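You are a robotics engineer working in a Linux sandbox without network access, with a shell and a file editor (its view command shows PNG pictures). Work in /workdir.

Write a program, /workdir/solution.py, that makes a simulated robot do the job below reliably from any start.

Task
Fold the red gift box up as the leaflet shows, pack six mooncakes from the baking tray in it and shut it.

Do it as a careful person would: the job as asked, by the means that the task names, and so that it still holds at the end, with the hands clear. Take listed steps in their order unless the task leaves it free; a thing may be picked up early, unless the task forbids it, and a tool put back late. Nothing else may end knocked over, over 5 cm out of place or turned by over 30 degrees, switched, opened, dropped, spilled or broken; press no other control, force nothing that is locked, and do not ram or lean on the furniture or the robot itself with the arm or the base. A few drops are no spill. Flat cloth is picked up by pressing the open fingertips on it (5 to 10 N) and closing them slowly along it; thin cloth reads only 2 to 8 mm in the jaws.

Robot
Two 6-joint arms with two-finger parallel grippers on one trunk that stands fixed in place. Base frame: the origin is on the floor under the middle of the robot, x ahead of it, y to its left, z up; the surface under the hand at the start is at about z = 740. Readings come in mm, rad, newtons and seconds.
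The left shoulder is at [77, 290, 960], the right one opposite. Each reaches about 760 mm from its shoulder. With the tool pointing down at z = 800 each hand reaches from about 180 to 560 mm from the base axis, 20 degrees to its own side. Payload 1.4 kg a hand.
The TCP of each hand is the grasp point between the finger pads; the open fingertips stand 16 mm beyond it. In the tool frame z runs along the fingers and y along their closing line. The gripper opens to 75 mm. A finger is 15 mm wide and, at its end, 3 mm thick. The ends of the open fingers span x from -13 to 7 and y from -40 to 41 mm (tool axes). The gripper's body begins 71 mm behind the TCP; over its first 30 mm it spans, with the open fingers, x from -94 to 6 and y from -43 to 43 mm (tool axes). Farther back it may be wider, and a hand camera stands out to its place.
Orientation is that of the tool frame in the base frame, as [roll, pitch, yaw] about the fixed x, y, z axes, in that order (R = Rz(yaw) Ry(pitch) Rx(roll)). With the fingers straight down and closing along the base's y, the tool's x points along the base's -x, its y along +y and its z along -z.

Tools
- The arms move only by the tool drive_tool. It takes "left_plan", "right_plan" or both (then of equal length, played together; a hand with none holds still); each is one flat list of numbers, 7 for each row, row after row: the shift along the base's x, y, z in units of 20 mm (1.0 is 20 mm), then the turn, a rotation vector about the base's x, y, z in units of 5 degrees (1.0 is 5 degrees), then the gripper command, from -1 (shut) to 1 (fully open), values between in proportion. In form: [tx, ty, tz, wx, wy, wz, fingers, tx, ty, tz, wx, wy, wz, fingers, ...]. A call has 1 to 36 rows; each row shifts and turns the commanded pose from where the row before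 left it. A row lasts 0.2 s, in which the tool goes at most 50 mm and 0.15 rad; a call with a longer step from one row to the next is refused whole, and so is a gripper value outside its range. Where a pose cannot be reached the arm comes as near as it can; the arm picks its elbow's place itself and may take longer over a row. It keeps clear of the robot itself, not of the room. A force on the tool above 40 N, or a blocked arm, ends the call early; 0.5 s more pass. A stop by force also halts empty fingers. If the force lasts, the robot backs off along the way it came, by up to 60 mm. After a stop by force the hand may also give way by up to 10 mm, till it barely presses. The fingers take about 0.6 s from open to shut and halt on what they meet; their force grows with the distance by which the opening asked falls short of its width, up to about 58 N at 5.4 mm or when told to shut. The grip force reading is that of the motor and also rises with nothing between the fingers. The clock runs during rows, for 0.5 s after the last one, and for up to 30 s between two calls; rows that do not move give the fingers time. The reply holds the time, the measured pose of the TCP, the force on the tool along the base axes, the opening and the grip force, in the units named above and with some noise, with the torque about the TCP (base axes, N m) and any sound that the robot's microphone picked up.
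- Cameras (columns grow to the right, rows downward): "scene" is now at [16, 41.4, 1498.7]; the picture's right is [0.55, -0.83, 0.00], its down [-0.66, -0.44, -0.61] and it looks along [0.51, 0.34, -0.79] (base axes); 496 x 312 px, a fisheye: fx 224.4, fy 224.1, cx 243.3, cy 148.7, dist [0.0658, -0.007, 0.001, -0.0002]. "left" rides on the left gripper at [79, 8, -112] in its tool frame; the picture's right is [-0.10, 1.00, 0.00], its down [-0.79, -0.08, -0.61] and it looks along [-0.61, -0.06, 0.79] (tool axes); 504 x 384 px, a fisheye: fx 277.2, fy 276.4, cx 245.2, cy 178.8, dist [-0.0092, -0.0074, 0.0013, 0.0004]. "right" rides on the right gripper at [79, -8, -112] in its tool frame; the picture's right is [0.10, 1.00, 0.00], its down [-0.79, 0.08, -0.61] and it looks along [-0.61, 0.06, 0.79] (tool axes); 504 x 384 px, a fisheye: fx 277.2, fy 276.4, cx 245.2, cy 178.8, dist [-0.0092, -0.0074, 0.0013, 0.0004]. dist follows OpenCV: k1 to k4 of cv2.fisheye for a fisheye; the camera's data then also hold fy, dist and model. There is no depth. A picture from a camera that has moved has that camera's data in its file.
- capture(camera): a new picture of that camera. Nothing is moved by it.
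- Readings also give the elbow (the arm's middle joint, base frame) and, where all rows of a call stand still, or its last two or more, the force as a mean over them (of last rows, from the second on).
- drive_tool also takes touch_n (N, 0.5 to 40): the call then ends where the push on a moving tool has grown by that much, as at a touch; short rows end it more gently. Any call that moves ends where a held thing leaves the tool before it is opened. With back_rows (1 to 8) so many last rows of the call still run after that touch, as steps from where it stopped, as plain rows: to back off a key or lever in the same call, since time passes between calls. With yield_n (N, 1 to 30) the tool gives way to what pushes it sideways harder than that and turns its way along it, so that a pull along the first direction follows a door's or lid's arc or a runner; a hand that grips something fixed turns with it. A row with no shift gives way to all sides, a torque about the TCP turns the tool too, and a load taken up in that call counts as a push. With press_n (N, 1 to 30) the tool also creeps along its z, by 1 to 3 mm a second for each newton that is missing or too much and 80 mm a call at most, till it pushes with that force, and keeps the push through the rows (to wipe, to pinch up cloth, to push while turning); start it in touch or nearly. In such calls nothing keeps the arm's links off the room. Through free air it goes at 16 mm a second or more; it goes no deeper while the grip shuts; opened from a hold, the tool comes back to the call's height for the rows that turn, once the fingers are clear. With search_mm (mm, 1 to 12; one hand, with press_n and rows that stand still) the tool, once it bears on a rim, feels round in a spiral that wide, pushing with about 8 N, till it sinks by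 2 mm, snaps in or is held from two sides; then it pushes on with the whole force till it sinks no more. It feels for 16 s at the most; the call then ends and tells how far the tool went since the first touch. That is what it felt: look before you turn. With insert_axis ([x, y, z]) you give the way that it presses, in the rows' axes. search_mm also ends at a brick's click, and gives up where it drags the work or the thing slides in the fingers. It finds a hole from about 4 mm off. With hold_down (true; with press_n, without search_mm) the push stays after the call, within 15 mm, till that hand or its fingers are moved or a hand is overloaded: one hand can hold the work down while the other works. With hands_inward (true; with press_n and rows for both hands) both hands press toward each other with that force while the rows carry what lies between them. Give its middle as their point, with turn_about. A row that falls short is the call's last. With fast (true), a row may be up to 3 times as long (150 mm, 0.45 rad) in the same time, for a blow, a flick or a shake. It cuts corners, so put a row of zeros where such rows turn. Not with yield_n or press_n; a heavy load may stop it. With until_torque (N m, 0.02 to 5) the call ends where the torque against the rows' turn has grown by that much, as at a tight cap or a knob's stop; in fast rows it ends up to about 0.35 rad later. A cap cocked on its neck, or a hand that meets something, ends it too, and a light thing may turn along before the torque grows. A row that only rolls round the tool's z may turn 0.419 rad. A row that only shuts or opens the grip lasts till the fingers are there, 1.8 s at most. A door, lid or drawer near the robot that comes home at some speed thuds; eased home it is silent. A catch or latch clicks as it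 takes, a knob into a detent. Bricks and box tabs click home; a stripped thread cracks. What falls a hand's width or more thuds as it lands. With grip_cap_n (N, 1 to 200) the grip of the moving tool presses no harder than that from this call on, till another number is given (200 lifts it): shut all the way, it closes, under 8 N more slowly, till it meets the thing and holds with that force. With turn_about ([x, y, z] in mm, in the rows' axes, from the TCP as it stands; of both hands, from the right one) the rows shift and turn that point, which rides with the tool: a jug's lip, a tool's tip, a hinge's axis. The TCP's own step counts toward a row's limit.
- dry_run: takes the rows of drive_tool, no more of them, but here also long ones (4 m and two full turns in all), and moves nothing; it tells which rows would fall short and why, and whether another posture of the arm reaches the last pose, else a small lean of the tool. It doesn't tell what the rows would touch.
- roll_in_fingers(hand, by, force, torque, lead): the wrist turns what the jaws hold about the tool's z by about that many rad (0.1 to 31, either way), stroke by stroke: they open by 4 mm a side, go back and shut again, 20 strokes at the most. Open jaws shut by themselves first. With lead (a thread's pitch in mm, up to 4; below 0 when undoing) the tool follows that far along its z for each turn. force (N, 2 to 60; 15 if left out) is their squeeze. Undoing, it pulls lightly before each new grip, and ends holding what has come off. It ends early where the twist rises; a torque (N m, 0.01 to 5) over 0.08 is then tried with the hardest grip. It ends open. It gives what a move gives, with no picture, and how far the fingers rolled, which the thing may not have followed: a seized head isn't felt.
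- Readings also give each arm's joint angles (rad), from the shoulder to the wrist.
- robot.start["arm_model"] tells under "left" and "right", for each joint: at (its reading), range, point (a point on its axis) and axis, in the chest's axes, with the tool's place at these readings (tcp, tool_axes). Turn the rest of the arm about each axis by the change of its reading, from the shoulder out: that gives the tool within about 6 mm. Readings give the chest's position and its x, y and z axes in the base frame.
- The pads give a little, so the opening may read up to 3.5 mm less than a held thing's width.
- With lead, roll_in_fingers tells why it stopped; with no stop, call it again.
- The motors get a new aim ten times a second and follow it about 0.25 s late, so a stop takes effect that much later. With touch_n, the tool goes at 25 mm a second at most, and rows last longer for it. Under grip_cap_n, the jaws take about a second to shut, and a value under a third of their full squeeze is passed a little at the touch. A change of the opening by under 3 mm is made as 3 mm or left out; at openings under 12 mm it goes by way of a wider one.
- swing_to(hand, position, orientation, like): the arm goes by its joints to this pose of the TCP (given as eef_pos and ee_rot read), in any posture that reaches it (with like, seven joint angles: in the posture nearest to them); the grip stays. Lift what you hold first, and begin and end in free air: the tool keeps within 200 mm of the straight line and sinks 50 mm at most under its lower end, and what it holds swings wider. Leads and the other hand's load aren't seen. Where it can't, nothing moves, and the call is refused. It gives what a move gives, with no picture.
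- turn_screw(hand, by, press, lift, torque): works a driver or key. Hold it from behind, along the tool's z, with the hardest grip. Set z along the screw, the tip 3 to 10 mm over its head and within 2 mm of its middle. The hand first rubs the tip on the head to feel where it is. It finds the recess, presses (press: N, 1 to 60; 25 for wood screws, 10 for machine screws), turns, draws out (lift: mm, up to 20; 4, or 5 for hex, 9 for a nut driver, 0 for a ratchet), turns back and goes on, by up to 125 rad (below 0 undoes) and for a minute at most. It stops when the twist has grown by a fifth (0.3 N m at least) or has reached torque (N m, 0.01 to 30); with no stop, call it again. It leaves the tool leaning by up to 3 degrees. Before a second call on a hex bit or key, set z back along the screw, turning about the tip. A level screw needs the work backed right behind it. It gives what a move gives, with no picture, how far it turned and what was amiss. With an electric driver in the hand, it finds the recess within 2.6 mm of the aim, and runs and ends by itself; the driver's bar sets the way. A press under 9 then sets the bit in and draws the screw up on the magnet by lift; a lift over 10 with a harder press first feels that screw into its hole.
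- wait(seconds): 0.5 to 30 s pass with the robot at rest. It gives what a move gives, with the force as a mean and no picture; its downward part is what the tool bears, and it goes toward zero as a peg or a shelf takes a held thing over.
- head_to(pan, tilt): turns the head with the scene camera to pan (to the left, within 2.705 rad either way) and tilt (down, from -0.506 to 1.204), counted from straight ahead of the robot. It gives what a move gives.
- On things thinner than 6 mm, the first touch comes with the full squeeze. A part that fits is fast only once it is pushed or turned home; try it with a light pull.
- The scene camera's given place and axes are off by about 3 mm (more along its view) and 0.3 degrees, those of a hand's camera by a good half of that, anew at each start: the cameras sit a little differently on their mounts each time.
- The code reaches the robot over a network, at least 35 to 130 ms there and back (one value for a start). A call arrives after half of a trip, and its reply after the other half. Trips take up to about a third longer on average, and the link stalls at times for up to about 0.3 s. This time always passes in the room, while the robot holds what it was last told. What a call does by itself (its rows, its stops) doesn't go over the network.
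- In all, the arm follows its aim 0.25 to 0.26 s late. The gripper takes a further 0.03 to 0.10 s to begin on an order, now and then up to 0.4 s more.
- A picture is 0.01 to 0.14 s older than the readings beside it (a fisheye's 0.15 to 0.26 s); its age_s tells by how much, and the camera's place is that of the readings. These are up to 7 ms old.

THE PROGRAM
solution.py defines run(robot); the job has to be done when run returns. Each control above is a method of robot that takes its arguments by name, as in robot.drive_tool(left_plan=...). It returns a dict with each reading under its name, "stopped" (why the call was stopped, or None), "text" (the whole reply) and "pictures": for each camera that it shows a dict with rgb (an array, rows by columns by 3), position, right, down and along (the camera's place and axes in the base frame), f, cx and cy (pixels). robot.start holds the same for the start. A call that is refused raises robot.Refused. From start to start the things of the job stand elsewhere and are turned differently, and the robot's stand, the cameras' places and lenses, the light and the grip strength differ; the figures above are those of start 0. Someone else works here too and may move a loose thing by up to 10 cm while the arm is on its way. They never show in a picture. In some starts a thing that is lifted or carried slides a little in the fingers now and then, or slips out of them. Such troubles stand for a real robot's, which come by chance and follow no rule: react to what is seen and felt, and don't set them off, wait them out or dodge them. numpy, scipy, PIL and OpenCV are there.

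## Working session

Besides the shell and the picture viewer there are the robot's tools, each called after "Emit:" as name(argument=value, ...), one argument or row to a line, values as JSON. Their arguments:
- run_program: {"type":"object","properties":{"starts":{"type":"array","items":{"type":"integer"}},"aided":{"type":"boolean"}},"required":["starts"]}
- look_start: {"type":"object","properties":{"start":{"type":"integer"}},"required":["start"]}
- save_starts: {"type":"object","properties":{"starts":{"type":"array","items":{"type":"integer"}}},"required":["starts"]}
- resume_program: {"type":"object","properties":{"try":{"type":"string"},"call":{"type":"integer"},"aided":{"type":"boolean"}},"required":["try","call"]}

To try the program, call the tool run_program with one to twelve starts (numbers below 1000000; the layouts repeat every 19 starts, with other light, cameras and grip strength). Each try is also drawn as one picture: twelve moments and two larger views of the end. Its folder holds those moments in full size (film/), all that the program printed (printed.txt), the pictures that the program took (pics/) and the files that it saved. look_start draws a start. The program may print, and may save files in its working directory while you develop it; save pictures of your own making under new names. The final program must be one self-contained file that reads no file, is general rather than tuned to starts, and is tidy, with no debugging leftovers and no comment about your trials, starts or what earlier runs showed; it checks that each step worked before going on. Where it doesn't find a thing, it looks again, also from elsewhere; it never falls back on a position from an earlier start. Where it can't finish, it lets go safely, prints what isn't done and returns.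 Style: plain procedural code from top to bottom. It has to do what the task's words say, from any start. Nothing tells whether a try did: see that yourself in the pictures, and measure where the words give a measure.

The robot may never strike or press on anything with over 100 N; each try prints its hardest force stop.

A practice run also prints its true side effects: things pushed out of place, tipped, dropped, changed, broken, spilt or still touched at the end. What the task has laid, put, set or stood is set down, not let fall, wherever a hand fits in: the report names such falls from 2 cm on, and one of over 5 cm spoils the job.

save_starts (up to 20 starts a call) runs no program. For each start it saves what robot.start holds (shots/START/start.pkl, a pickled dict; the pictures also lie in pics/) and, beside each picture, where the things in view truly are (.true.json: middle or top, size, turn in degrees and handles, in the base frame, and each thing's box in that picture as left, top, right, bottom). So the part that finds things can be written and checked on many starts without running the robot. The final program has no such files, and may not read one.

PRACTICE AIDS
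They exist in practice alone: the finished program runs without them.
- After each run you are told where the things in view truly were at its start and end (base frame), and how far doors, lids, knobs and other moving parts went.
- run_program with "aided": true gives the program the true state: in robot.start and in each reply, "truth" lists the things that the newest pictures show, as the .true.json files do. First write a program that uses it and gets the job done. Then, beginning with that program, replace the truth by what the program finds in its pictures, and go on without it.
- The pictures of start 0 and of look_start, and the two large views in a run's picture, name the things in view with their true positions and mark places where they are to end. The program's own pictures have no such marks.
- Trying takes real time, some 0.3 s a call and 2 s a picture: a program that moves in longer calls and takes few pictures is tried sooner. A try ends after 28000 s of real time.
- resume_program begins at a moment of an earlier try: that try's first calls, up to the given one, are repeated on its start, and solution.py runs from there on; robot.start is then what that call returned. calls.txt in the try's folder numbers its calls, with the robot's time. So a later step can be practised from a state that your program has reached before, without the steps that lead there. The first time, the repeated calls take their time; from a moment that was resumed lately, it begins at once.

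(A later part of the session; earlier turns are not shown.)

```bash
cd /workdir/src; cat p8_top.py dev.py
```

```text
# ---------------------------------------------------------------- packing

def plan_cake(name, slot):
    choices, touched = [], ("table", name, "tray", "floor")
    for lean in range(-32, 49, 8):
        rots = np.array([turn(Z, yaw) @ turn(Y, -lean) @ DOWN for yaw in range(0, 360, 10)])
        for hand in HANDS:
            ends = [fitting(hand, over_cake(rots, foot, gap), touched) for foot, gap in ((S.cakes[name], 66), (carry(box_pose(), (*slot, CARD)), 55))]
            firsts, seconds = (index[np.argsort(tight + np.abs(q[:, 4] - 45) / 20)[:3]] for index, _, tight, _, q in ends)
            choices += [((lean / 16) ** 2, partial(cake_path, name, slot, rots[a], rots[b])) for a in firsts for b in seconds]
    cost, hand, stroke, _ = choose(choices, touched)
    return planned(cost, partial(pack_cake, hand, stroke, name, slot))


def plan_packing(cakes=None, budget=None):
    """The first step of a way to fill the slots in their order, with the farthest cakes first.  A cake that no hand
    can carry to a slot in one go is set down in the box's middle on its way."""
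    known, packed, budget = S.cakes, S.packed, budget or [40]
    cakes, box = known if cakes is None else cakes, box_pose()
    spots = {name: carry(inverse(box), foot)[:2] for name, foot in cakes.items()}
    astray = [name for name in cakes if in_box(cakes[name])]

    def free(slot, name):
        return all(np.linalg.norm(np.subtract(slot, spot)) > 50 for spot in packed + [spots[each] for each in spots if each != name])
    moves = [(name, slot) for slot in SLOTS for name in astray or sorted(cakes, key=lambda name: -np.linalg.norm(spots[name])) if free(slot, name)]
    moves = [move for move in moves if astray or move[1] == moves[0][1]]
    moves += [(name, WAYSIDE) for name, _ in moves if not astray and free(WAYSIDE, name)]
    best = planned(np.inf if cakes else 0)
    for name, slot in moves:
        if best.cost < 100 or budget[0] <= 0:
            break
        budget[0] -= 1
        note_cakes(cakes)
        step = plan_cake(name, slot)
        if np.isfinite(step.cost):
            left = {each: carry(box, (*slot, CARD)) if each == name else foot for each, foot in cakes.items() if each != name or slot == WAYSIDE}
            S.packed = packed + [slot] * (slot != WAYSIDE)
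            step.cost = max(step.cost + 5 * (slot == WAYSIDE), min(plan_packing(left, budget).cost, 100 * len(left)))
            S.packed, best = packed, min(best, step, key=lambda each: each.cost)
    note_cakes(known)
    return best


def put_back(hand, path):
    """Carry a cake back along its way and set it down where it was taken."""
    reached = min(range(2, len(path) - 2), key=lambda i: np.linalg.norm(difference(path[i].tool, tool_pose(hand))))
    go(hand, *[step_to(point.tool, speed=70) for point in path[reached:1:-1]])
    release_cake(hand)


def check_packed(view):
    """A cake that is seen to lie off its slot no longer counts as packed."""
    for foot in find_cakes(view):
        spot = carry(inverse(box_pose()), foot)[:2]
        if in_box(foot): log('   in box', spot)  #D
        S.packed = [slot for slot in S.packed if not 9 < np.linalg.norm(spot - slot) < 30]


def pack_cake(hand, stroke, name, slot):
    """Look for the cake from above it, take it, look at the box from above that, and set the cake down."""
    work_on(())
    approach(hand, stroke)
    seen = min(loose_cakes(S.view), key=lambda foot: np.linalg.norm(foot - S.cakes[name]), default=np.inf)
    if np.linalg.norm(seen - S.cakes[name]) > 12:
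        raise Interrupted("the cake has moved")
    S.cakes[name], shape = seen, shape_with({})
    path = stroke()
    try:
        must_follow(hand, path[:-5])
        box_may_have_moved(2)
        glance(hand)
        check_unchanged(shape)
        must_follow(hand, stroke()[-5:])
    except Interrupted:
        if S.now[hand + "_grip_force"] > 2:
            put_back(hand, path)
        raise
    S.packed += [slot] * (slot != WAYSIDE)
    box_may_have_moved(2)
    check_packed(glance(hand))
    go_to_rest(hand)
    find_box()
    find_loose_cakes()


# ---------------------------------------------------------------- shutting

LID_TOUCHED = ("table", "flap", "lid", "top", "inner", "front")


def plan_shutting():
    """One hand swings the lid up, and then props the back wall, while the other tucks the flap in."""
    start = [bends()[name] for name in ("back", "lid", "flap")]
    tucks = [(((lean - 28) / 6) ** 2 + (pitch / 20) ** 2, partial(tuck_path, 0, turn(Y, -lean) @ turn(X, pitch) @ pointing(-Z, flip * X), start))
             for lean in (16, 22, 28) for pitch in range(-40, 41, 10) for flip in (1, -1)]
    ends = {partial(lambda tuck: tuck()[5:], tuck): (cost, tuck) for cost, tuck in tucks if any(review(h, tuck(), LID_TOUCHED) for h in HANDS)}
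    cost, hand, end, prop = choose([(cost, end) for end, (cost, _) in ends.items()], LID_TOUCHED, props(0, start[2]))
    waiting = hand and review(hand, ends[end][1]()[:3], LID_TOUCHED)
    if not waiting:
        return planned(np.inf)
    best = (np.inf, None)
    for more, swing in steered(partial(swing_path, 60 * S.arm[other(hand)].side, start), LID_TOUCHED):
        work, last = (review(other(hand), part, LID_TOUCHED) for part in (swing(), swing()[-4:]))
        if work:
            best = min(best, (more + work.penalty + crowding(last.spheres, [s[-1:] for s in waiting.spheres]), swing), key=lambda b: b[0])
    return planned((cost + best[0]) / 2, partial(shut_lid, hand, best[1], ends[end][1], prop))


def shut_lid(hand, swing, tuck, prop):
    helper = other(hand)
    work_on(("lid", "flap"))
    S.guesses = [{"back": back, "lid": lid, "flap": flap} for back, lid, flap in ((40, 5, 55), (50, 20, 60), (50, 35, 75), (70, 45, 75))]
    path = approach(helper, swing)[:-2]
    must_follow(helper, path)
    expect(path[-1].angles, 5)
    box_may_have_moved(3)
    path = approach(hand, tuck)[:3]
    must_follow(hand, path)
    go(helper, step_to(shifted(S.goal[helper].tool, 50 * Z)))
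    expect(path[-1].angles, 5)
    go_to_rest(helper)
    must_follow(hand, tuck()[3:6])
    expect(tuck()[5].angles, 5)
    box_may_have_moved(3)
    propping = approach(helper, prop)
    must_follow(helper, propping)
    must_follow(hand, tuck()[6:])
    expect(tuck()[-1].angles, 5)
    back_out(helper, propping)
    go_to_rest(hand)
    go_to_rest(helper)
    shaken({"lid": 90}, LID_TOUCHED)
    find_box()
    confirm()


def plan_pat():
    return plan([(abs(v) / 20 + (lean / 14) ** 2, partial(pat_path, v, turn(turn(Z, way)[0], lean) @ turn(Z, spin) @ DOWN))
                 for v in (0, -30, 30) for lean in (0, 14, 28) for way in range(0, 360, 60) for spin in range(0, 360, 45)], LID_TOUCHED)


# ---------------------------------------------------------------- the job

# Places of the box (x, y, yaw) at which the arms are at ease with each part of the job.
FOR_SIDES = [(390, 150, 10), (390, 190, 35)]
FOR_EARS = {"back": [(370, 130, 5), (380, 180, 35)], "front": [(400, 130, 5), (405, 180, 35)]}
FOR_FRONT = [(405, 170, 35), (450, 130, 10)]
FOR_WINGS = {"left": [(345, 120, 0), (360, 190, 20)], "right": [(345, 120, 0), (300, 200, 0), (290, 270, 0)]}
FOR_BACK = [(375, 160, 30), (360, 120, 0)]
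FOR_LID = [(385, 150, 38)]
MOST_TRIES = 6


def survey():
    """Find the blank, the leaflet and the cakes, and learn how the hands' readings are off."""
    move({hand: [step_to(RESTS[hand], 75, speed=200)] for hand in HANDS})
    gaze(*GAZE)
    expect(search_box(take_picture("scene")), 12)
    find_box()
    views = [S.view]
    find_loose_cakes()
    look("left")
    foot = find_leaflet(views + [S.view])
    if foot is None:
        gaze(0.9, 0.9)
        foot = find_leaflet(views + [S.view, take_picture("scene")])
        gaze(*GAZE)
    if foot is not None:
        note_leaflet(foot)
    note_table()
    for hand in HANDS:
        first = inspect(hand, box_pose()[:3, 3], 110)
        inspect(hand, box_pose()[:3, 3], 75, first)
        go_to_rest(hand)
    find_box()


def job_step(what, planner, places, measure=lambda: 0, wanted=1, least=0, patience=2):
    """A step is done when its measure has the wanted value.  Once it had that, or after so many tries, the least will do."""
    return SimpleNamespace(what=what, planner=planner, places=places, measure=measure, wanted=wanted, least=least, patience=patience)


def angle_of(*creases):
    return lambda: sum(bends()[name] for name in creases)


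def lid_off_table():
    """The back wall's angle, which matters while a finger has yet to get under a wing."""
    return bends()["back"] if min(bends()[name + " wing"] for name in SIDES) < 20 else np.inf


def job_steps():
    """The steps of the job in their order."""
    lifted = {"left side": 12, "right side": 12}
    sides_ahead = partial(plan_ahead, ({}, partial(plan_side_lift, "left")), ({"left side": 12}, partial(plan_side_lift, "right")),
                          *((lifted, partial(plan_side_sweep, name)) for name in SIDES))
    steps = [job_step("making room for the sides", sides_ahead, FOR_SIDES, patience=1)]
    steps += [job_step(f"lifting the {name} side", partial(plan_side_lift, name), FOR_SIDES, angle_of(name + " side"), 7, 5) for name in SIDES]
    steps += [job_step(f"folding the {name} side up", partial(plan_side_sweep, name), FOR_SIDES, angle_of(name + " side"), 82, 55, 2) for name in SIDES]
    steps += [job_step(f"folding the {name} {end} ear in", partial(plan_ear, name, end), FOR_EARS[end], angle_of(f"{name} {end} ear"), 68, 55, 3)
              for end in ("back", "front") for name in SIDES]
    steps += [job_step("starting the front wall", partial(plan_tilt, "front", (68, 60)), FOR_FRONT, angle_of("front"), 16, 12),
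              job_step("rolling the front wall over the ears", plan_front_roll, FOR_FRONT, angle_of("front"), 78, 78),
              job_step("pressing the tabs home", plan_front_press, FOR_FRONT, lambda: S.clicks, 2, 0, 5),
              job_step("starting the back wall", partial(plan_tilt, "back", (66, 58, 50, 42)), FOR_BACK, lid_off_table, 5, 3, 3)]
    for name in SIDES:
        steps += [job_step(f"starting the {name} wing", partial(plan_wing_start, name), FOR_WINGS[name], angle_of(name + " wing"), 25, 20),
                  job_step(f"folding the {name} wing", partial(plan_wing_sweep, name), FOR_WINGS[name], angle_of(name + " wing"), 90, 75, 3)]
    steps += [job_step("raising the back wall", plan_back, FOR_BACK, angle_of("back"), 26, 20, 3),
              job_step("folding the flap", plan_flap, FOR_LID, angle_of("flap"), 35, 26, 3),
              job_step("making room for the cakes", partial(plan_ahead, ({}, plan_shutting), ({}, plan_packing)), FOR_LID, patience=1)]
    steps += [job_step(f"packing mooncake {count}", plan_packing, FOR_LID, lambda: len(S.packed), count, count) for count in range(1, CAKES + 1)]
    return steps + [job_step("shutting the lid", plan_shutting, FOR_LID, lambda: min(bends()["back"], bends()["lid"]), 70, 70),
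                    job_step("pressing the lid down", plan_pat, FOR_LID, angle_of("back", "lid"), 174, 165)]


def first_undone(steps):
    """The first step that is not done as the box now is."""
    for step in steps:
        content = step.what in S.finished or S.tries[step.what] >= step.patience
        if step.measure() < (step.least if content else step.wanted):
            return step
        if step.what not in S.finished: S.finished.add(step.what); checkpoint(step.what)  #D
        S.finished.add(step.what)
    return None


def work_through(steps):
    """Do the steps, going back to an earlier one whenever its work has come undone."""
    while step := first_undone(steps):
        S.setbacks = int(np.ceil(S.tries[step.what]))
        if S.tries[step.what] >= MOST_TRIES:
            raise Failed(f"{step.what} did not work")
        if step.what == STOP_AT: return  #D
        S.clicks *= int(bends()["front"] > 70)
        S.tries[step.what] += 1 if attempt(step.what, step.planner, step.places) else 0.6


def run(robot):
    begin(robot)
    steps = job_steps()
    try:
        survey()
        work_through(steps)
        print("The box is folded, packed with six mooncakes and shut.")
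    except (Failed, Interrupted) as trouble:
        clear_hands()
        print(f"Stopped: {trouble}.  Not done:", ", ".join(step.what for step in steps[steps.index(first_undone(steps) or steps[-1]):]))

# ---------------------------------------------------------------- development only
import pickle, os, time, traceback
np.set_printoptions(precision=1, suppress=True, linewidth=220)
LOG = open('log.txt', 'w')
TRUE_NAMES = {'front wall': 'front', 'wall top': 'top', 'inner wall': 'inner', 'back wall': 'back', 'lid': 'lid', 'left lid wing': 'left wing', 'right lid wing': 'right wing'}
def log(*a):
    print(*a, file=LOG, flush=True)
def truth(reply=None):
    out = {}
    for t in (reply or S.last).get('truth', []):
        n = t['name']
        if n == 'red gift box': out['box'] = (*t['centre'], t['yaw'] + 90, t['tilt'])
        elif n.startswith('red gift box ') and 'now' in t:
            n = n[13:]; n = TRUE_NAMES.get(n, n)
            out[n if n in CREASES else 'flap'] = t['now']
    return out
def short(n): return ''.join(w[0] for w in n.split()) if ' ' in n else n
def tstr(t=None):
    t = t or truth()
    return ' '.join(f"{short(k)}={np.round(v).astype(int)}" for k, v in t.items() if k == 'box' or abs(v - (S.seen.get(k, 0))) >= 1.5 or (S.goal['left'] and k in S.goal['left'].angles) or (S.goal['right'] and k in S.goal['right'].angles))
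S.calls = 0; S.seen = {}; S.stepwise = 0; S.marks = 0; S.last = {}
def notes(a): return [l[:120] for l in a['text'].split('\n') if not l.startswith(('stops so far', 'time', 'left_', 'right_', 'chest', 'head pan', 'left joints', 'right joints')) and l.strip()]
def trace(kind, a, b):
    if kind == 'drive':
        B = inverse(box_pose())
        for h in b:
            tip = carry(B @ tool_pose(h), TIP * Z); g = S.goal[h]
            e = tip - carry(B @ g.tool, TIP * Z) if g else 0
            log(f"#{S.calls} t={a['time']:.0f} {h[0]} tip", tip, 'e', e, [round(v) for k, v in g.angles.items() if k in CREASES] if g else '', 'F', B[:3, :3] @ a[h + '_contact_force'], 'gap', a[h + '_finger_gap'], a[h + '_grip_force'], a['stopped'] or '', '|', tstr(), notes(a) or '')
    elif kind == 'picture':
        b.call = S.calls; b.truth = truth(a); b.cakes = [t['centre'] for t in a.get('truth', []) if t['name'] == 'mooncake']
        pickle.dump(({k: v for k, v in vars(b).items() if k not in ('smooth', 'red', 'warm', 'rgb', 'hidden')}, np.packbits(b.hidden), S.mean, S.cov.astype(np.float32), cv2.imencode('.png', b.rgb)[1]), open(f'w{S.calls:03d}_{b.name}.pkl', 'wb'))
    elif kind == 'seen':
        fit, view = a, b; t = view.truth
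        im = cv2.resize(view.rgb[:, :, ::-1], None, fx=2, fy=2, interpolation=cv2.INTER_CUBIC)
        cs, _ = cv2.findContours(view.hidden.astype(np.uint8), cv2.RETR_LIST, cv2.CHAIN_APPROX_NONE)
        cv2.drawContours(im, [c * 2 for c in cs], -1, (200, 100, 0), 1)
        if fit is not None:
            for p, ok in zip(fit.pixels, fit.agree): cv2.circle(im, tuple(np.round(2 * p + .5).astype(int)), 1, (0, 255, 0) if ok else (255, 0, 255), -1)
            off = ' '.join(f'{short(k)}={v:.0f}/{t[k]:.0f}' for k, v in bends().items() if k in t and abs(v - t[k]) > 4)
            log(f"#{view.call} look {view.name} n={len(fit.agree)} ok={fit.agree.mean():.2f} chi={fit.surprise:.0f} mis={misfit(view, S.mean):.0f} box", box_place(), 'err', box_place() - np.array(t['box'])[[0, 1, 3]] if 'box' in t else '', 'OFF ' + off if off else '', '|', tstr(t).partition(']')[2] if t else '')
            if view.name == 'scene': S.seen.update(t)
        cv2.putText(im, f'#{view.call}', (5, 25), 0, .8, (0, 255, 255), 2)
        cv2.imwrite(f'v{view.call:03d}_{view.name}.jpg', im)
def checkpoint(what):
    S.marks += 1
    pickle.dump({k: v for k, v in vars(S).items() if k not in ('robot', 'view', 'blocks', 'goal')}, open(f'state_{S.calls}.pkl', 'wb'))
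    log('DONE', what, 'call', S.calls, 't', round(S.now['time']), '|', ' '.join(f'{short(k)}={v:.0f}' for k, v in S.seen.items() if k != 'box' and abs(v) > 2))
def load_state(robot, path):
    S.unseen, S.finished, S.tries, S.guesses, S.holding, S.worked = {}, set(), Counter(), [], set(), set(CREASES); vars(S).update(pickle.load(open(path, 'rb'))); S.robot = robot; S.blocks = {}; S.goal = {h: None for h in HANDS}
def show(best):
    c,h,st,ho=best
    if h is None: return 'NONE'
    d=lambda r: f"z{np.round(r[:,2],1)}x{np.round(r[:,0],1)}"
    rot=box_pose()[:3,:3].T@st()[2].tool[:3,:3]
    rim=[tuple(map(int,a)) for a in st.args if isinstance(a,tuple) and len(a)==2 and not isinstance(a[0],str)]
    return f"{c:4.0f} {st.func.__name__[:-5]} {h[0]} {rim[0] if rim else ''} {d(rot)}" + (f" hold {ho.args[:1+(ho.func is clamp_path)]} {d(ho.args[1+(ho.func is clamp_path)])}" if ho else '')
_carry_out = carry_out
def carry_out(hand, stroke, hold, touched):
    log('PLAN', show((0, hand, stroke, hold))); _carry_out(hand, stroke, hold, touched)
def peek(cam='scene'):
    ask('capture', camera=cam); log('peek', tstr())
def run(robot):
    global STOP_AT
    try:
        import json
        if robot.start['time'] > 0:
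            path, STOP_AT, stepwise, done = min(json.load(open('/workdir/tmp/resume.json')).items(), key=lambda e: abs(float(e[0]) - robot.start['time']))[1]
            load_state(robot, path); S.stepwise = stepwise
            for step in job_steps()[:done]: S.finished.add(step.what)
            S.tries = Counter(); [doubt(n, 0) for n in CREASES]
        else:
            begin(robot); survey()
        work_through(job_steps())
        log('FINISHED')
    except Exception: log(traceback.format_exc()[-700:]); log('FAILED'); clear_hands()
STOP_AT = None
```

```bash
cd /workdir/src; cat p5_plan.py
```

```text
# ---------------------------------------------------------------- planning

def hand_spheres():
    """The shut gripper as spheres in the tool frame: centre, radius, and the finger (1, -1, 0) each belongs to."""
    spheres = []
    for z, count in ((15, 2), (9, 2), (2, 3), (-5, 3), (-13, 3), (-23, 4), (-35, 4), (-50, 4)):
        r = np.interp(z, (-50, -13, 15), (11, 3.5, 1))
        for x in np.linspace(np.interp(z, (-50, -13, 15), (-62, -28, -6)) + r, 6 - r, count):
            spheres += [(x, s * r, z, r, s) for s in (1, -1)]
    spheres += [(x, y, -78, 17, 0) for x in (-79, -56, -32, -9) for y in (-28, 0, 28)]
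    spheres += [(x, y, z, 5, 0) for x in (-90, 2) for y in (-39, 39) for z in (-67, -90)]
    spheres += [(-44, 0, -125, 38, 0), (81, 0, -117, 28, 0), (45, 0, -122, 14, 0), (15, 0, -127, 12, 0)]
    spheres = np.array(spheres, float)
    return spheres[:, :3], spheres[:, 3], spheres[:, 4]


HAND_CENTRES, HAND_RADII, FINGER = hand_spheres()
RADII = np.r_[HAND_RADII, 38, 37, 35, 42, [47.0] * 12]
FINGER_ENDS = 34
ROOM_WANTED, ROOM_NEEDED = 14.0, 2.0


def block(place, size, cylinder=False):
    """An obstacle: the inverse of its middle's pose, half its size, and whether it is round."""
    return inverse(place), np.array(size) / 2, cylinder


def cake_block(foot, width):
    return block(pose(place=foot + CAKE_HEIGHT / 2 * Z), (width, width, CAKE_HEIGHT), True)


BODY = [block(pose(place=(29, 0, 850)), (300, 900, 24)), block(pose(place=(0, 0, 1000)), (200, 160, 1400))]
PANEL_BLOCKS = [(pose(place=(*(p.outline.min(0) + p.outline.max(0)) / 2, CARD / 2)), (*np.ptp(p.outline, axis=0), CARD))
                for p in PANELS.values()]


def box_blocks(angles):
    """The panels and the packed cakes as obstacles, with these changes to the box as it is believed."""
    key = (*np.round(shape_with(angles), 1), *S.packed)
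    if key not in S.blocks:
        places = placed_panels(key[BOX], key[BENDS])
        S.blocks[key] = [block(place @ middle, size) for place, (middle, size) in zip(places, PANEL_BLOCKS)]
        S.blocks[key] += [cake_block(carry(places[0], (*spot, CARD)), CAKE_WIDTH - 4) for spot in S.packed]
    return S.blocks[key]


def arm_spheres(hand, tools, gaps):
    """For each tool pose, the centres of the spheres that make up gripper and arm; the upper arm's come last."""
    arm = S.arm[hand]
    q = np.radians(joints_for(arm, tools))[:, :, None]
    local = HAND_CENTRES + np.multiply.outer(np.broadcast_to(gaps, len(tools)), FINGER / 2)[..., None] * Y
    gripper = local @ tools[:, :3, :3].transpose(0, 2, 1) + tools[:, None, :3, 3]
    out = np.cos(q[:, 0]) * X - arm.side * np.sin(q[:, 0]) * Y
    pitch = q[:, 1:4].sum(1)
    wrist = tools[:, :3, 3] - HAND * tools[:, :3, 2] - HAND_SIDE * tools[:, :3, 0]
    cuff = wrist - WRIST * (np.sin(pitch) * out + np.cos(pitch) * Z)
    shoulder = arm.base + SHOULDER * out
    elbow = shoulder + UPPER_ARM * (np.sin(q[:, 1]) * out + np.cos(q[:, 1]) * Z)
    crank = elbow + CRANK * (np.sin(q[:, 1] + q[:, 2]) * Z - np.cos(q[:, 1] + q[:, 2]) * out)
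    outward = np.sin(pitch) * Z - np.cos(pitch) * out
    motor = [wrist + 69 * outward, 0.3 * wrist + 0.7 * cuff + 37 * outward]
    links = [motor, np.linspace(wrist, cuff, 3)[:2], np.linspace(cuff, crank, 6), np.linspace(elbow, shoulder, 6)]
    return np.concatenate([gripper, np.concatenate(links).transpose(1, 0, 2)], 1)


def distances(centres, blocks, radii=RADII):
    """From each sphere, by default those of an arm, to each obstacle."""
    places, halves, cylinders = (np.array(a) for a in zip(*blocks))
    local = (centres @ places[:, :3, :3].reshape(-1, 3).T).reshape(*centres.shape[:-1], len(blocks), 3) + places[:, :3, 3]
    local[..., cylinders, :2] = np.linalg.norm(local[..., cylinders, :2], axis=-1, keepdims=True) * (1, 0)
    return np.linalg.norm(np.maximum(np.abs(local) - halves, 0), axis=-1) - radii[:, None]


def apart(first, second, radii=(RADII, RADII)):
    """The least distance between two sets of spheres, for each pose."""
    square = (first ** 2).sum(-1)[..., None] + (second ** 2).sum(-1)[..., None, :] - 2 * first @ np.swapaxes(second, -1, -2)
    return (np.sqrt(np.maximum(square, 0)) - radii[0][:, None] - radii[1]).min((-2, -1))


def room_from_robot(centres):
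    """How far an arm stays from the robot's body, and its gripper from its own upper arm."""
    count = len(HAND_RADII)
    return np.minimum(distances(centres, BODY)[:, :-3].min((1, 2)), apart(centres[:, :count], centres[:, -6:], (HAND_RADII, RADII[-6:])))


def room_from_things(centres, angles, touched):
    """How far an arm stays from the table and all on it.  The fingers' ends are free to touch the named things."""
    names = ["table", *PANELS, *["packed cake"] * len(S.packed), *S.things]
    blocks = [block(pose(place=(0, 0, TABLE - 500)), (4000, 4000, 1000)), *box_blocks(angles), *S.things.values()]
    gaps = distances(centres, blocks)
    near = [name in touched for name in names]
    gaps[..., :FINGER_ENDS, near] = np.inf
    gaps[..., :np.count_nonzero(FINGER), near] += 8
    return gaps.min((1, 2))


def cramped(changes):
    """A penalty for the box, with these changes, touching the things round it or leaving the table."""
    shape = shape_with(changes)
    places = placed_panels(shape[BOX], shape[BENDS])
    if any(cv2.pointPolygonTest(S.table, tuple(corner[:2]), False) < 0 for corner in carry(places[0], CUBE * (60, 75, 0))):
        return np.inf
    points = rim_points(places)
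    things = [thing for name, thing in S.things.items() if name not in S.cakes or not in_box(S.cakes[name])]
    return np.maximum(1 - distances(points, BODY + things, np.zeros(1)).min(1) / 10, 0).sum()


def in_box(foot):
    return np.all(np.abs(carry(inverse(box_pose()), foot)[:2]) < (70, 95))


def note_table():
    """All that is known of the table is that it reaches wherever things lie at the start."""
    points = [rim_points(placed_panels(S.mean[BOX], S.mean[BENDS]))]
    points += [carry(inverse(place), 0.9 * half * CUBE) for place, half, _ in S.things.values()]
    S.table = cv2.convexHull(np.vstack(points)[:, :2].astype(np.float32))


def arm_now(hand):
    """An arm's spheres where it is, and where it is told to be."""
    return [arm_spheres(hand, tool[None], S.now[hand + "_finger_gap"]) for tool in (tool_pose(hand), S.aim[hand])]


def review(hand, path, touched):
    """Rate a path: its penalty for tight spots, and the arm's spheres along it, as they are and as they are aimed."""
    arm = S.arm[hand]
    q = joints_for(arm, np.array([p.tool for p in path]))
    spare = slack(arm, q).min()
    if spare < 5 or np.abs(np.diff(q, axis=0)).max() > 60:
        return None
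    room, real = np.inf, []
    for last, point in zip(path[:1] + path, path):
        step = difference(point.tool, last.tool)
        shares = np.linspace(1, 0, int(np.linalg.norm(step * (1, 1, 1, 2, 2, 2)) / 16) + 1, endpoint=False)
        real.append(arm_spheres(hand, np.array([nudged(last.tool, t * step) for t in shares]), point.width))
        room = min(room, room_from_things(real[-1][:None if point.angles == last.angles else 1], point.angles, touched).min())
        if room < ROOM_NEEDED:
            return None
    real = np.concatenate(real)
    aims = np.array([aim_for(hand, joints, 0, p.push) for joints, p in zip(q, path)])
    aimed = arm_spheres(hand, aims, [p.width for p in path])
    spare = min(spare, slack(arm, joints_for(arm, aims)).min() + 3.5)
    room = min(room, room_from_robot(real).min() - 5, room_from_robot(aimed).min() - 8)
    if spare < 5 or room < ROOM_NEEDED:
        return None
    return SimpleNamespace(penalty=1.5 * max(ROOM_WANTED - room, 0) + max(14 - spare, 0), spheres=(real, aimed), path=path)


def crowding(first, second):
    """The penalty for two arms coming close, each given as it is and as it is aimed."""
    room = min(apart(a, b).min() for a, b in zip(first, second))
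    return np.inf if room < 8 else max(25 - room, 0)


def other(hand):
    return HANDS[1 - HANDS.index(hand)]


def choose(choices, touched, holds=None):
    """The best of the choices (cost, function that gives a path), for either hand.  With holds, choices of the same
    kind for the other hand, also the best hold that leaves room for it.  Returns cost, hand, stroke and hold.
    After setbacks, other choices than the best get their chance."""
    S.blocks, best, held = {}, (np.inf, None, None, None), {}
    holds = holds and sorted(holds, key=lambda choice: choice[0])
    resting = {hand: [arm_spheres(hand, RESTS[hand][None], 75)] * 2 for hand in HANDS}
    chance = np.random.default_rng(S.setbacks)
    choices = [(cost + chance.uniform(0, 8 * max(S.setbacks - 1, 0)), stroke) for cost, stroke in choices]
    for cost, stroke in sorted(choices, key=lambda choice: choice[0]):
        if cost >= best[0] - 4:
            break
        path = stroke()
        for hand in HANDS:
            work = review(hand, path, touched)
            if work and not holds:
                best = min(best, (cost + work.penalty + crowding(work.spheres, resting[other(hand)]), hand, stroke, None), key=lambda b: b[0])
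            for i, (hold_cost, hold) in enumerate(holds if work and holds else ()):
                total = cost + work.penalty + hold_cost
                if total >= best[0] - 2:
                    break
                if (hand, i) not in held:
                    held[hand, i] = review(other(hand), hold(), HELD)
                if held[hand, i] and total + held[hand, i].penalty < best[0]:
                    pressing = [spheres[-1:] for spheres in held[hand, i].spheres]
                    total += held[hand, i].penalty + crowding(work.spheres, pressing)
                    if total < best[0] and all(room_from_things(pressing[0], p.angles, HELD) > 4 for p in path):
                        best = (total, hand, stroke, hold)
    return best


LEANS = [(0, 0)] + [(lean, way) for lean in (10, 20, 30, 40, 50) for way in np.arange(0, 360, 600 / lean)]
ROTATIONS = np.array([turn(turn(Z, way)[0], lean) @ turn(Z, spin) @ DOWN for lean, way in LEANS for spin in range(0, 360, 20)])
TURNS = np.degrees(np.arccos(np.clip((np.einsum("aij,bij->ab", ROTATIONS, ROTATIONS) - 1) / 2, -1, 1)))
JOINT_WEIGHTS = np.array([1, 1, 1, 0.5, 0.5, 0.4])


def fitting(hand, point, touched):
    """Of a waypoint's many orientations, those that a hand can take: their index, own cost, cost of tightness,
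    the gripper's middle and the weighted joint angles."""
    q = joints_for(S.arm[hand], point.tool)
    spare, own = slack(S.arm[hand], q), point.cost + (1 + point.tool[:, 2, 2]) * 25
    index = np.flatnonzero((spare > 7) & (own < 45))
    centres = arm_spheres(hand, point.tool[index], point.width)
    room = np.minimum(room_from_things(centres, point.angles, touched), room_from_robot(centres) - 12)
    tight = np.maximum(ROOM_WANTED - room, 0) ** 2 / 2 + np.maximum(16 - spare[index], 0) ** 2 / 3
    facts = index, own[index], tight, centres[:, :len(HAND_RADII)].mean(1), q[index] * JOINT_WEIGHTS
    return [fact[room > ROOM_NEEDED + 1] for fact in facts]


def steered(stroke, touched):
    """Choices for a stroke that may take another orientation at each waypoint: for either hand the cheapest sequence
    of orientations, found by dynamic programming, and such as keep the hand more to its own side."""
    points, choices = stroke(repeat(ROTATIONS)), []
    whim = (ROTATIONS * np.random.default_rng(S.setbacks).normal(size=(3, 3))).sum((1, 2)) * 3 * max(S.setbacks - 1, 0)
    for hand in HANDS:
        side, stages = S.arm[hand].side * Y, [fitting(hand, point, touched) for point in points]
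        for aside in (0 * X, side, side + X, side - X) if all(len(stage[0]) for stage in stages) else ():
            total, trail, last, joints = np.zeros(len(stages[0][0])), [], stages[0][0], stages[0][4]
            for index, own, tight, middle, q in stages:
                ways = total[:, None] + np.where(TURNS[np.ix_(last, index)] < 27, (cdist(joints, q) / 5) ** 2, np.inf)
                total, last, joints = ways.min(0) + own + whim[index] + tight - 0.5 * middle @ aside, index, q
                trail.append(ways.argmin(0))
            pick, rots, cost = total.argmin(), [], 0
            for (index, own, *_), back in zip(stages[::-1], trail[::-1]):
                rots, cost, pick = [ROTATIONS[index[pick]]] + rots, cost + own[pick] / len(stages), back[pick]
            if np.isfinite(total.min()):
                choices.append((cost, partial(stroke, rots)))
    return choices


def route(hand, tool, gap):
    """Waypoints through free air from where the hand is to a pose: straight by the joints, or by a detour."""
    arm, neighbour = S.arm[hand], arm_now(other(hand))
    start, end = joints_for(arm, tool_pose(hand)), joints_for(arm, tool)

    def room(q):
        centres = arm_spheres(hand, np.array([chain(arm, joints)[0] for joints in q]), max(gap, S.gap[hand]))
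        return np.min([room_from_things(centres, {}, ()), room_from_robot(centres), *(apart(centres, n) - 5 for n in neighbour)])
    needed = min(25, room([start, end]) - 3)
    chance = np.random.default_rng(0)
    for spread in np.linspace(0, 40, 300):
        vias = np.linspace(start, end, 4) + spread * np.outer((0, 1, 1, 0), chance.normal(size=6) - 0.6 * np.eye(6)[1])
        q = np.vstack([np.linspace(a, b, int(np.abs((b - a) * JOINT_WEIGHTS).max() / 3) + 2)[1:] for a, b in zip(vias, vias[1:])])
        if slack(arm, q).min() > min(3, slack(arm, start) - 1) and room(q) > needed:
            return [step_to(chain(arm, joints)[0], gap, speed=220) for joints in q[::-1][::3][::-1]]
    raise Interrupted(f"the {hand} hand finds no free way")


def travel(hand, tool, gap):
    S.holding.discard(hand)
    if not go(hand, *route(hand, tool, gap), step_to(tool, gap), grip_cap_n=200):
        raise Interrupted(f"the {hand} hand was stopped on its way")


def press_to(hand, point, fix):
    """Go to a waypoint whose force is only a guess.  The force and the aim are corrected, in fix, until the fingertip
    neither lags nor strays.  Tells whether it has come near."""
    way = unit(point.push)
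    for _ in range(3):
        if not go(hand, step_to(shifted(point.tool, fix.offset), point.gap, fix.gain * point.push, point.speed, point.angles)):
            return False
        pushing, idle = (carry(aim_for(hand, read_joints(hand), 0, share * fix.gain * point.push), TIP * Z) for share in (1, 0))
        error = tip_error(hand, point)
        ahead, astray = error @ way, error - (error @ way) * way
        fix.gain = np.clip(fix.gain * np.clip(1 - 0.8 * ahead / max((pushing - idle) @ way, 6), 0.7, 1.35), 0.4, 1.8)
        fix.offset = np.clip(fix.offset - (fix.offset @ way) * way - 0.6 * astray, -9, 9)
        if ahead > -4.5 and np.linalg.norm(astray) < 7:
            break
    return ahead > -20


def follow(hand, path):
    """Run along a path and do what its waypoints ask for on arrival.  Where that tells more of the box's place, the
    rest of the path goes with it.  Tells whether all of it was done."""
    fix, batch, origin = SimpleNamespace(gain=0.85, offset=np.zeros(3)), [], inverse(box_pose())
    for point, after in zip(path, path[1:] + [None]):
        point = SimpleNamespace(**{**vars(point), "tool": box_pose() @ origin @ point.tool})
        batch.append(point)
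        if S.stepwise == 1 and not (point.then or point.guessed) and len(path) > 5: point.then = lambda hand: True  #D
        if point.then or point.guessed or not after or after.guessed:
            arrived = press_to(hand, point, fix) if point.guessed else go(hand, *batch)
            if not arrived or (point.then and point.then(hand) is False):
                return False
            batch = []
    return True
```

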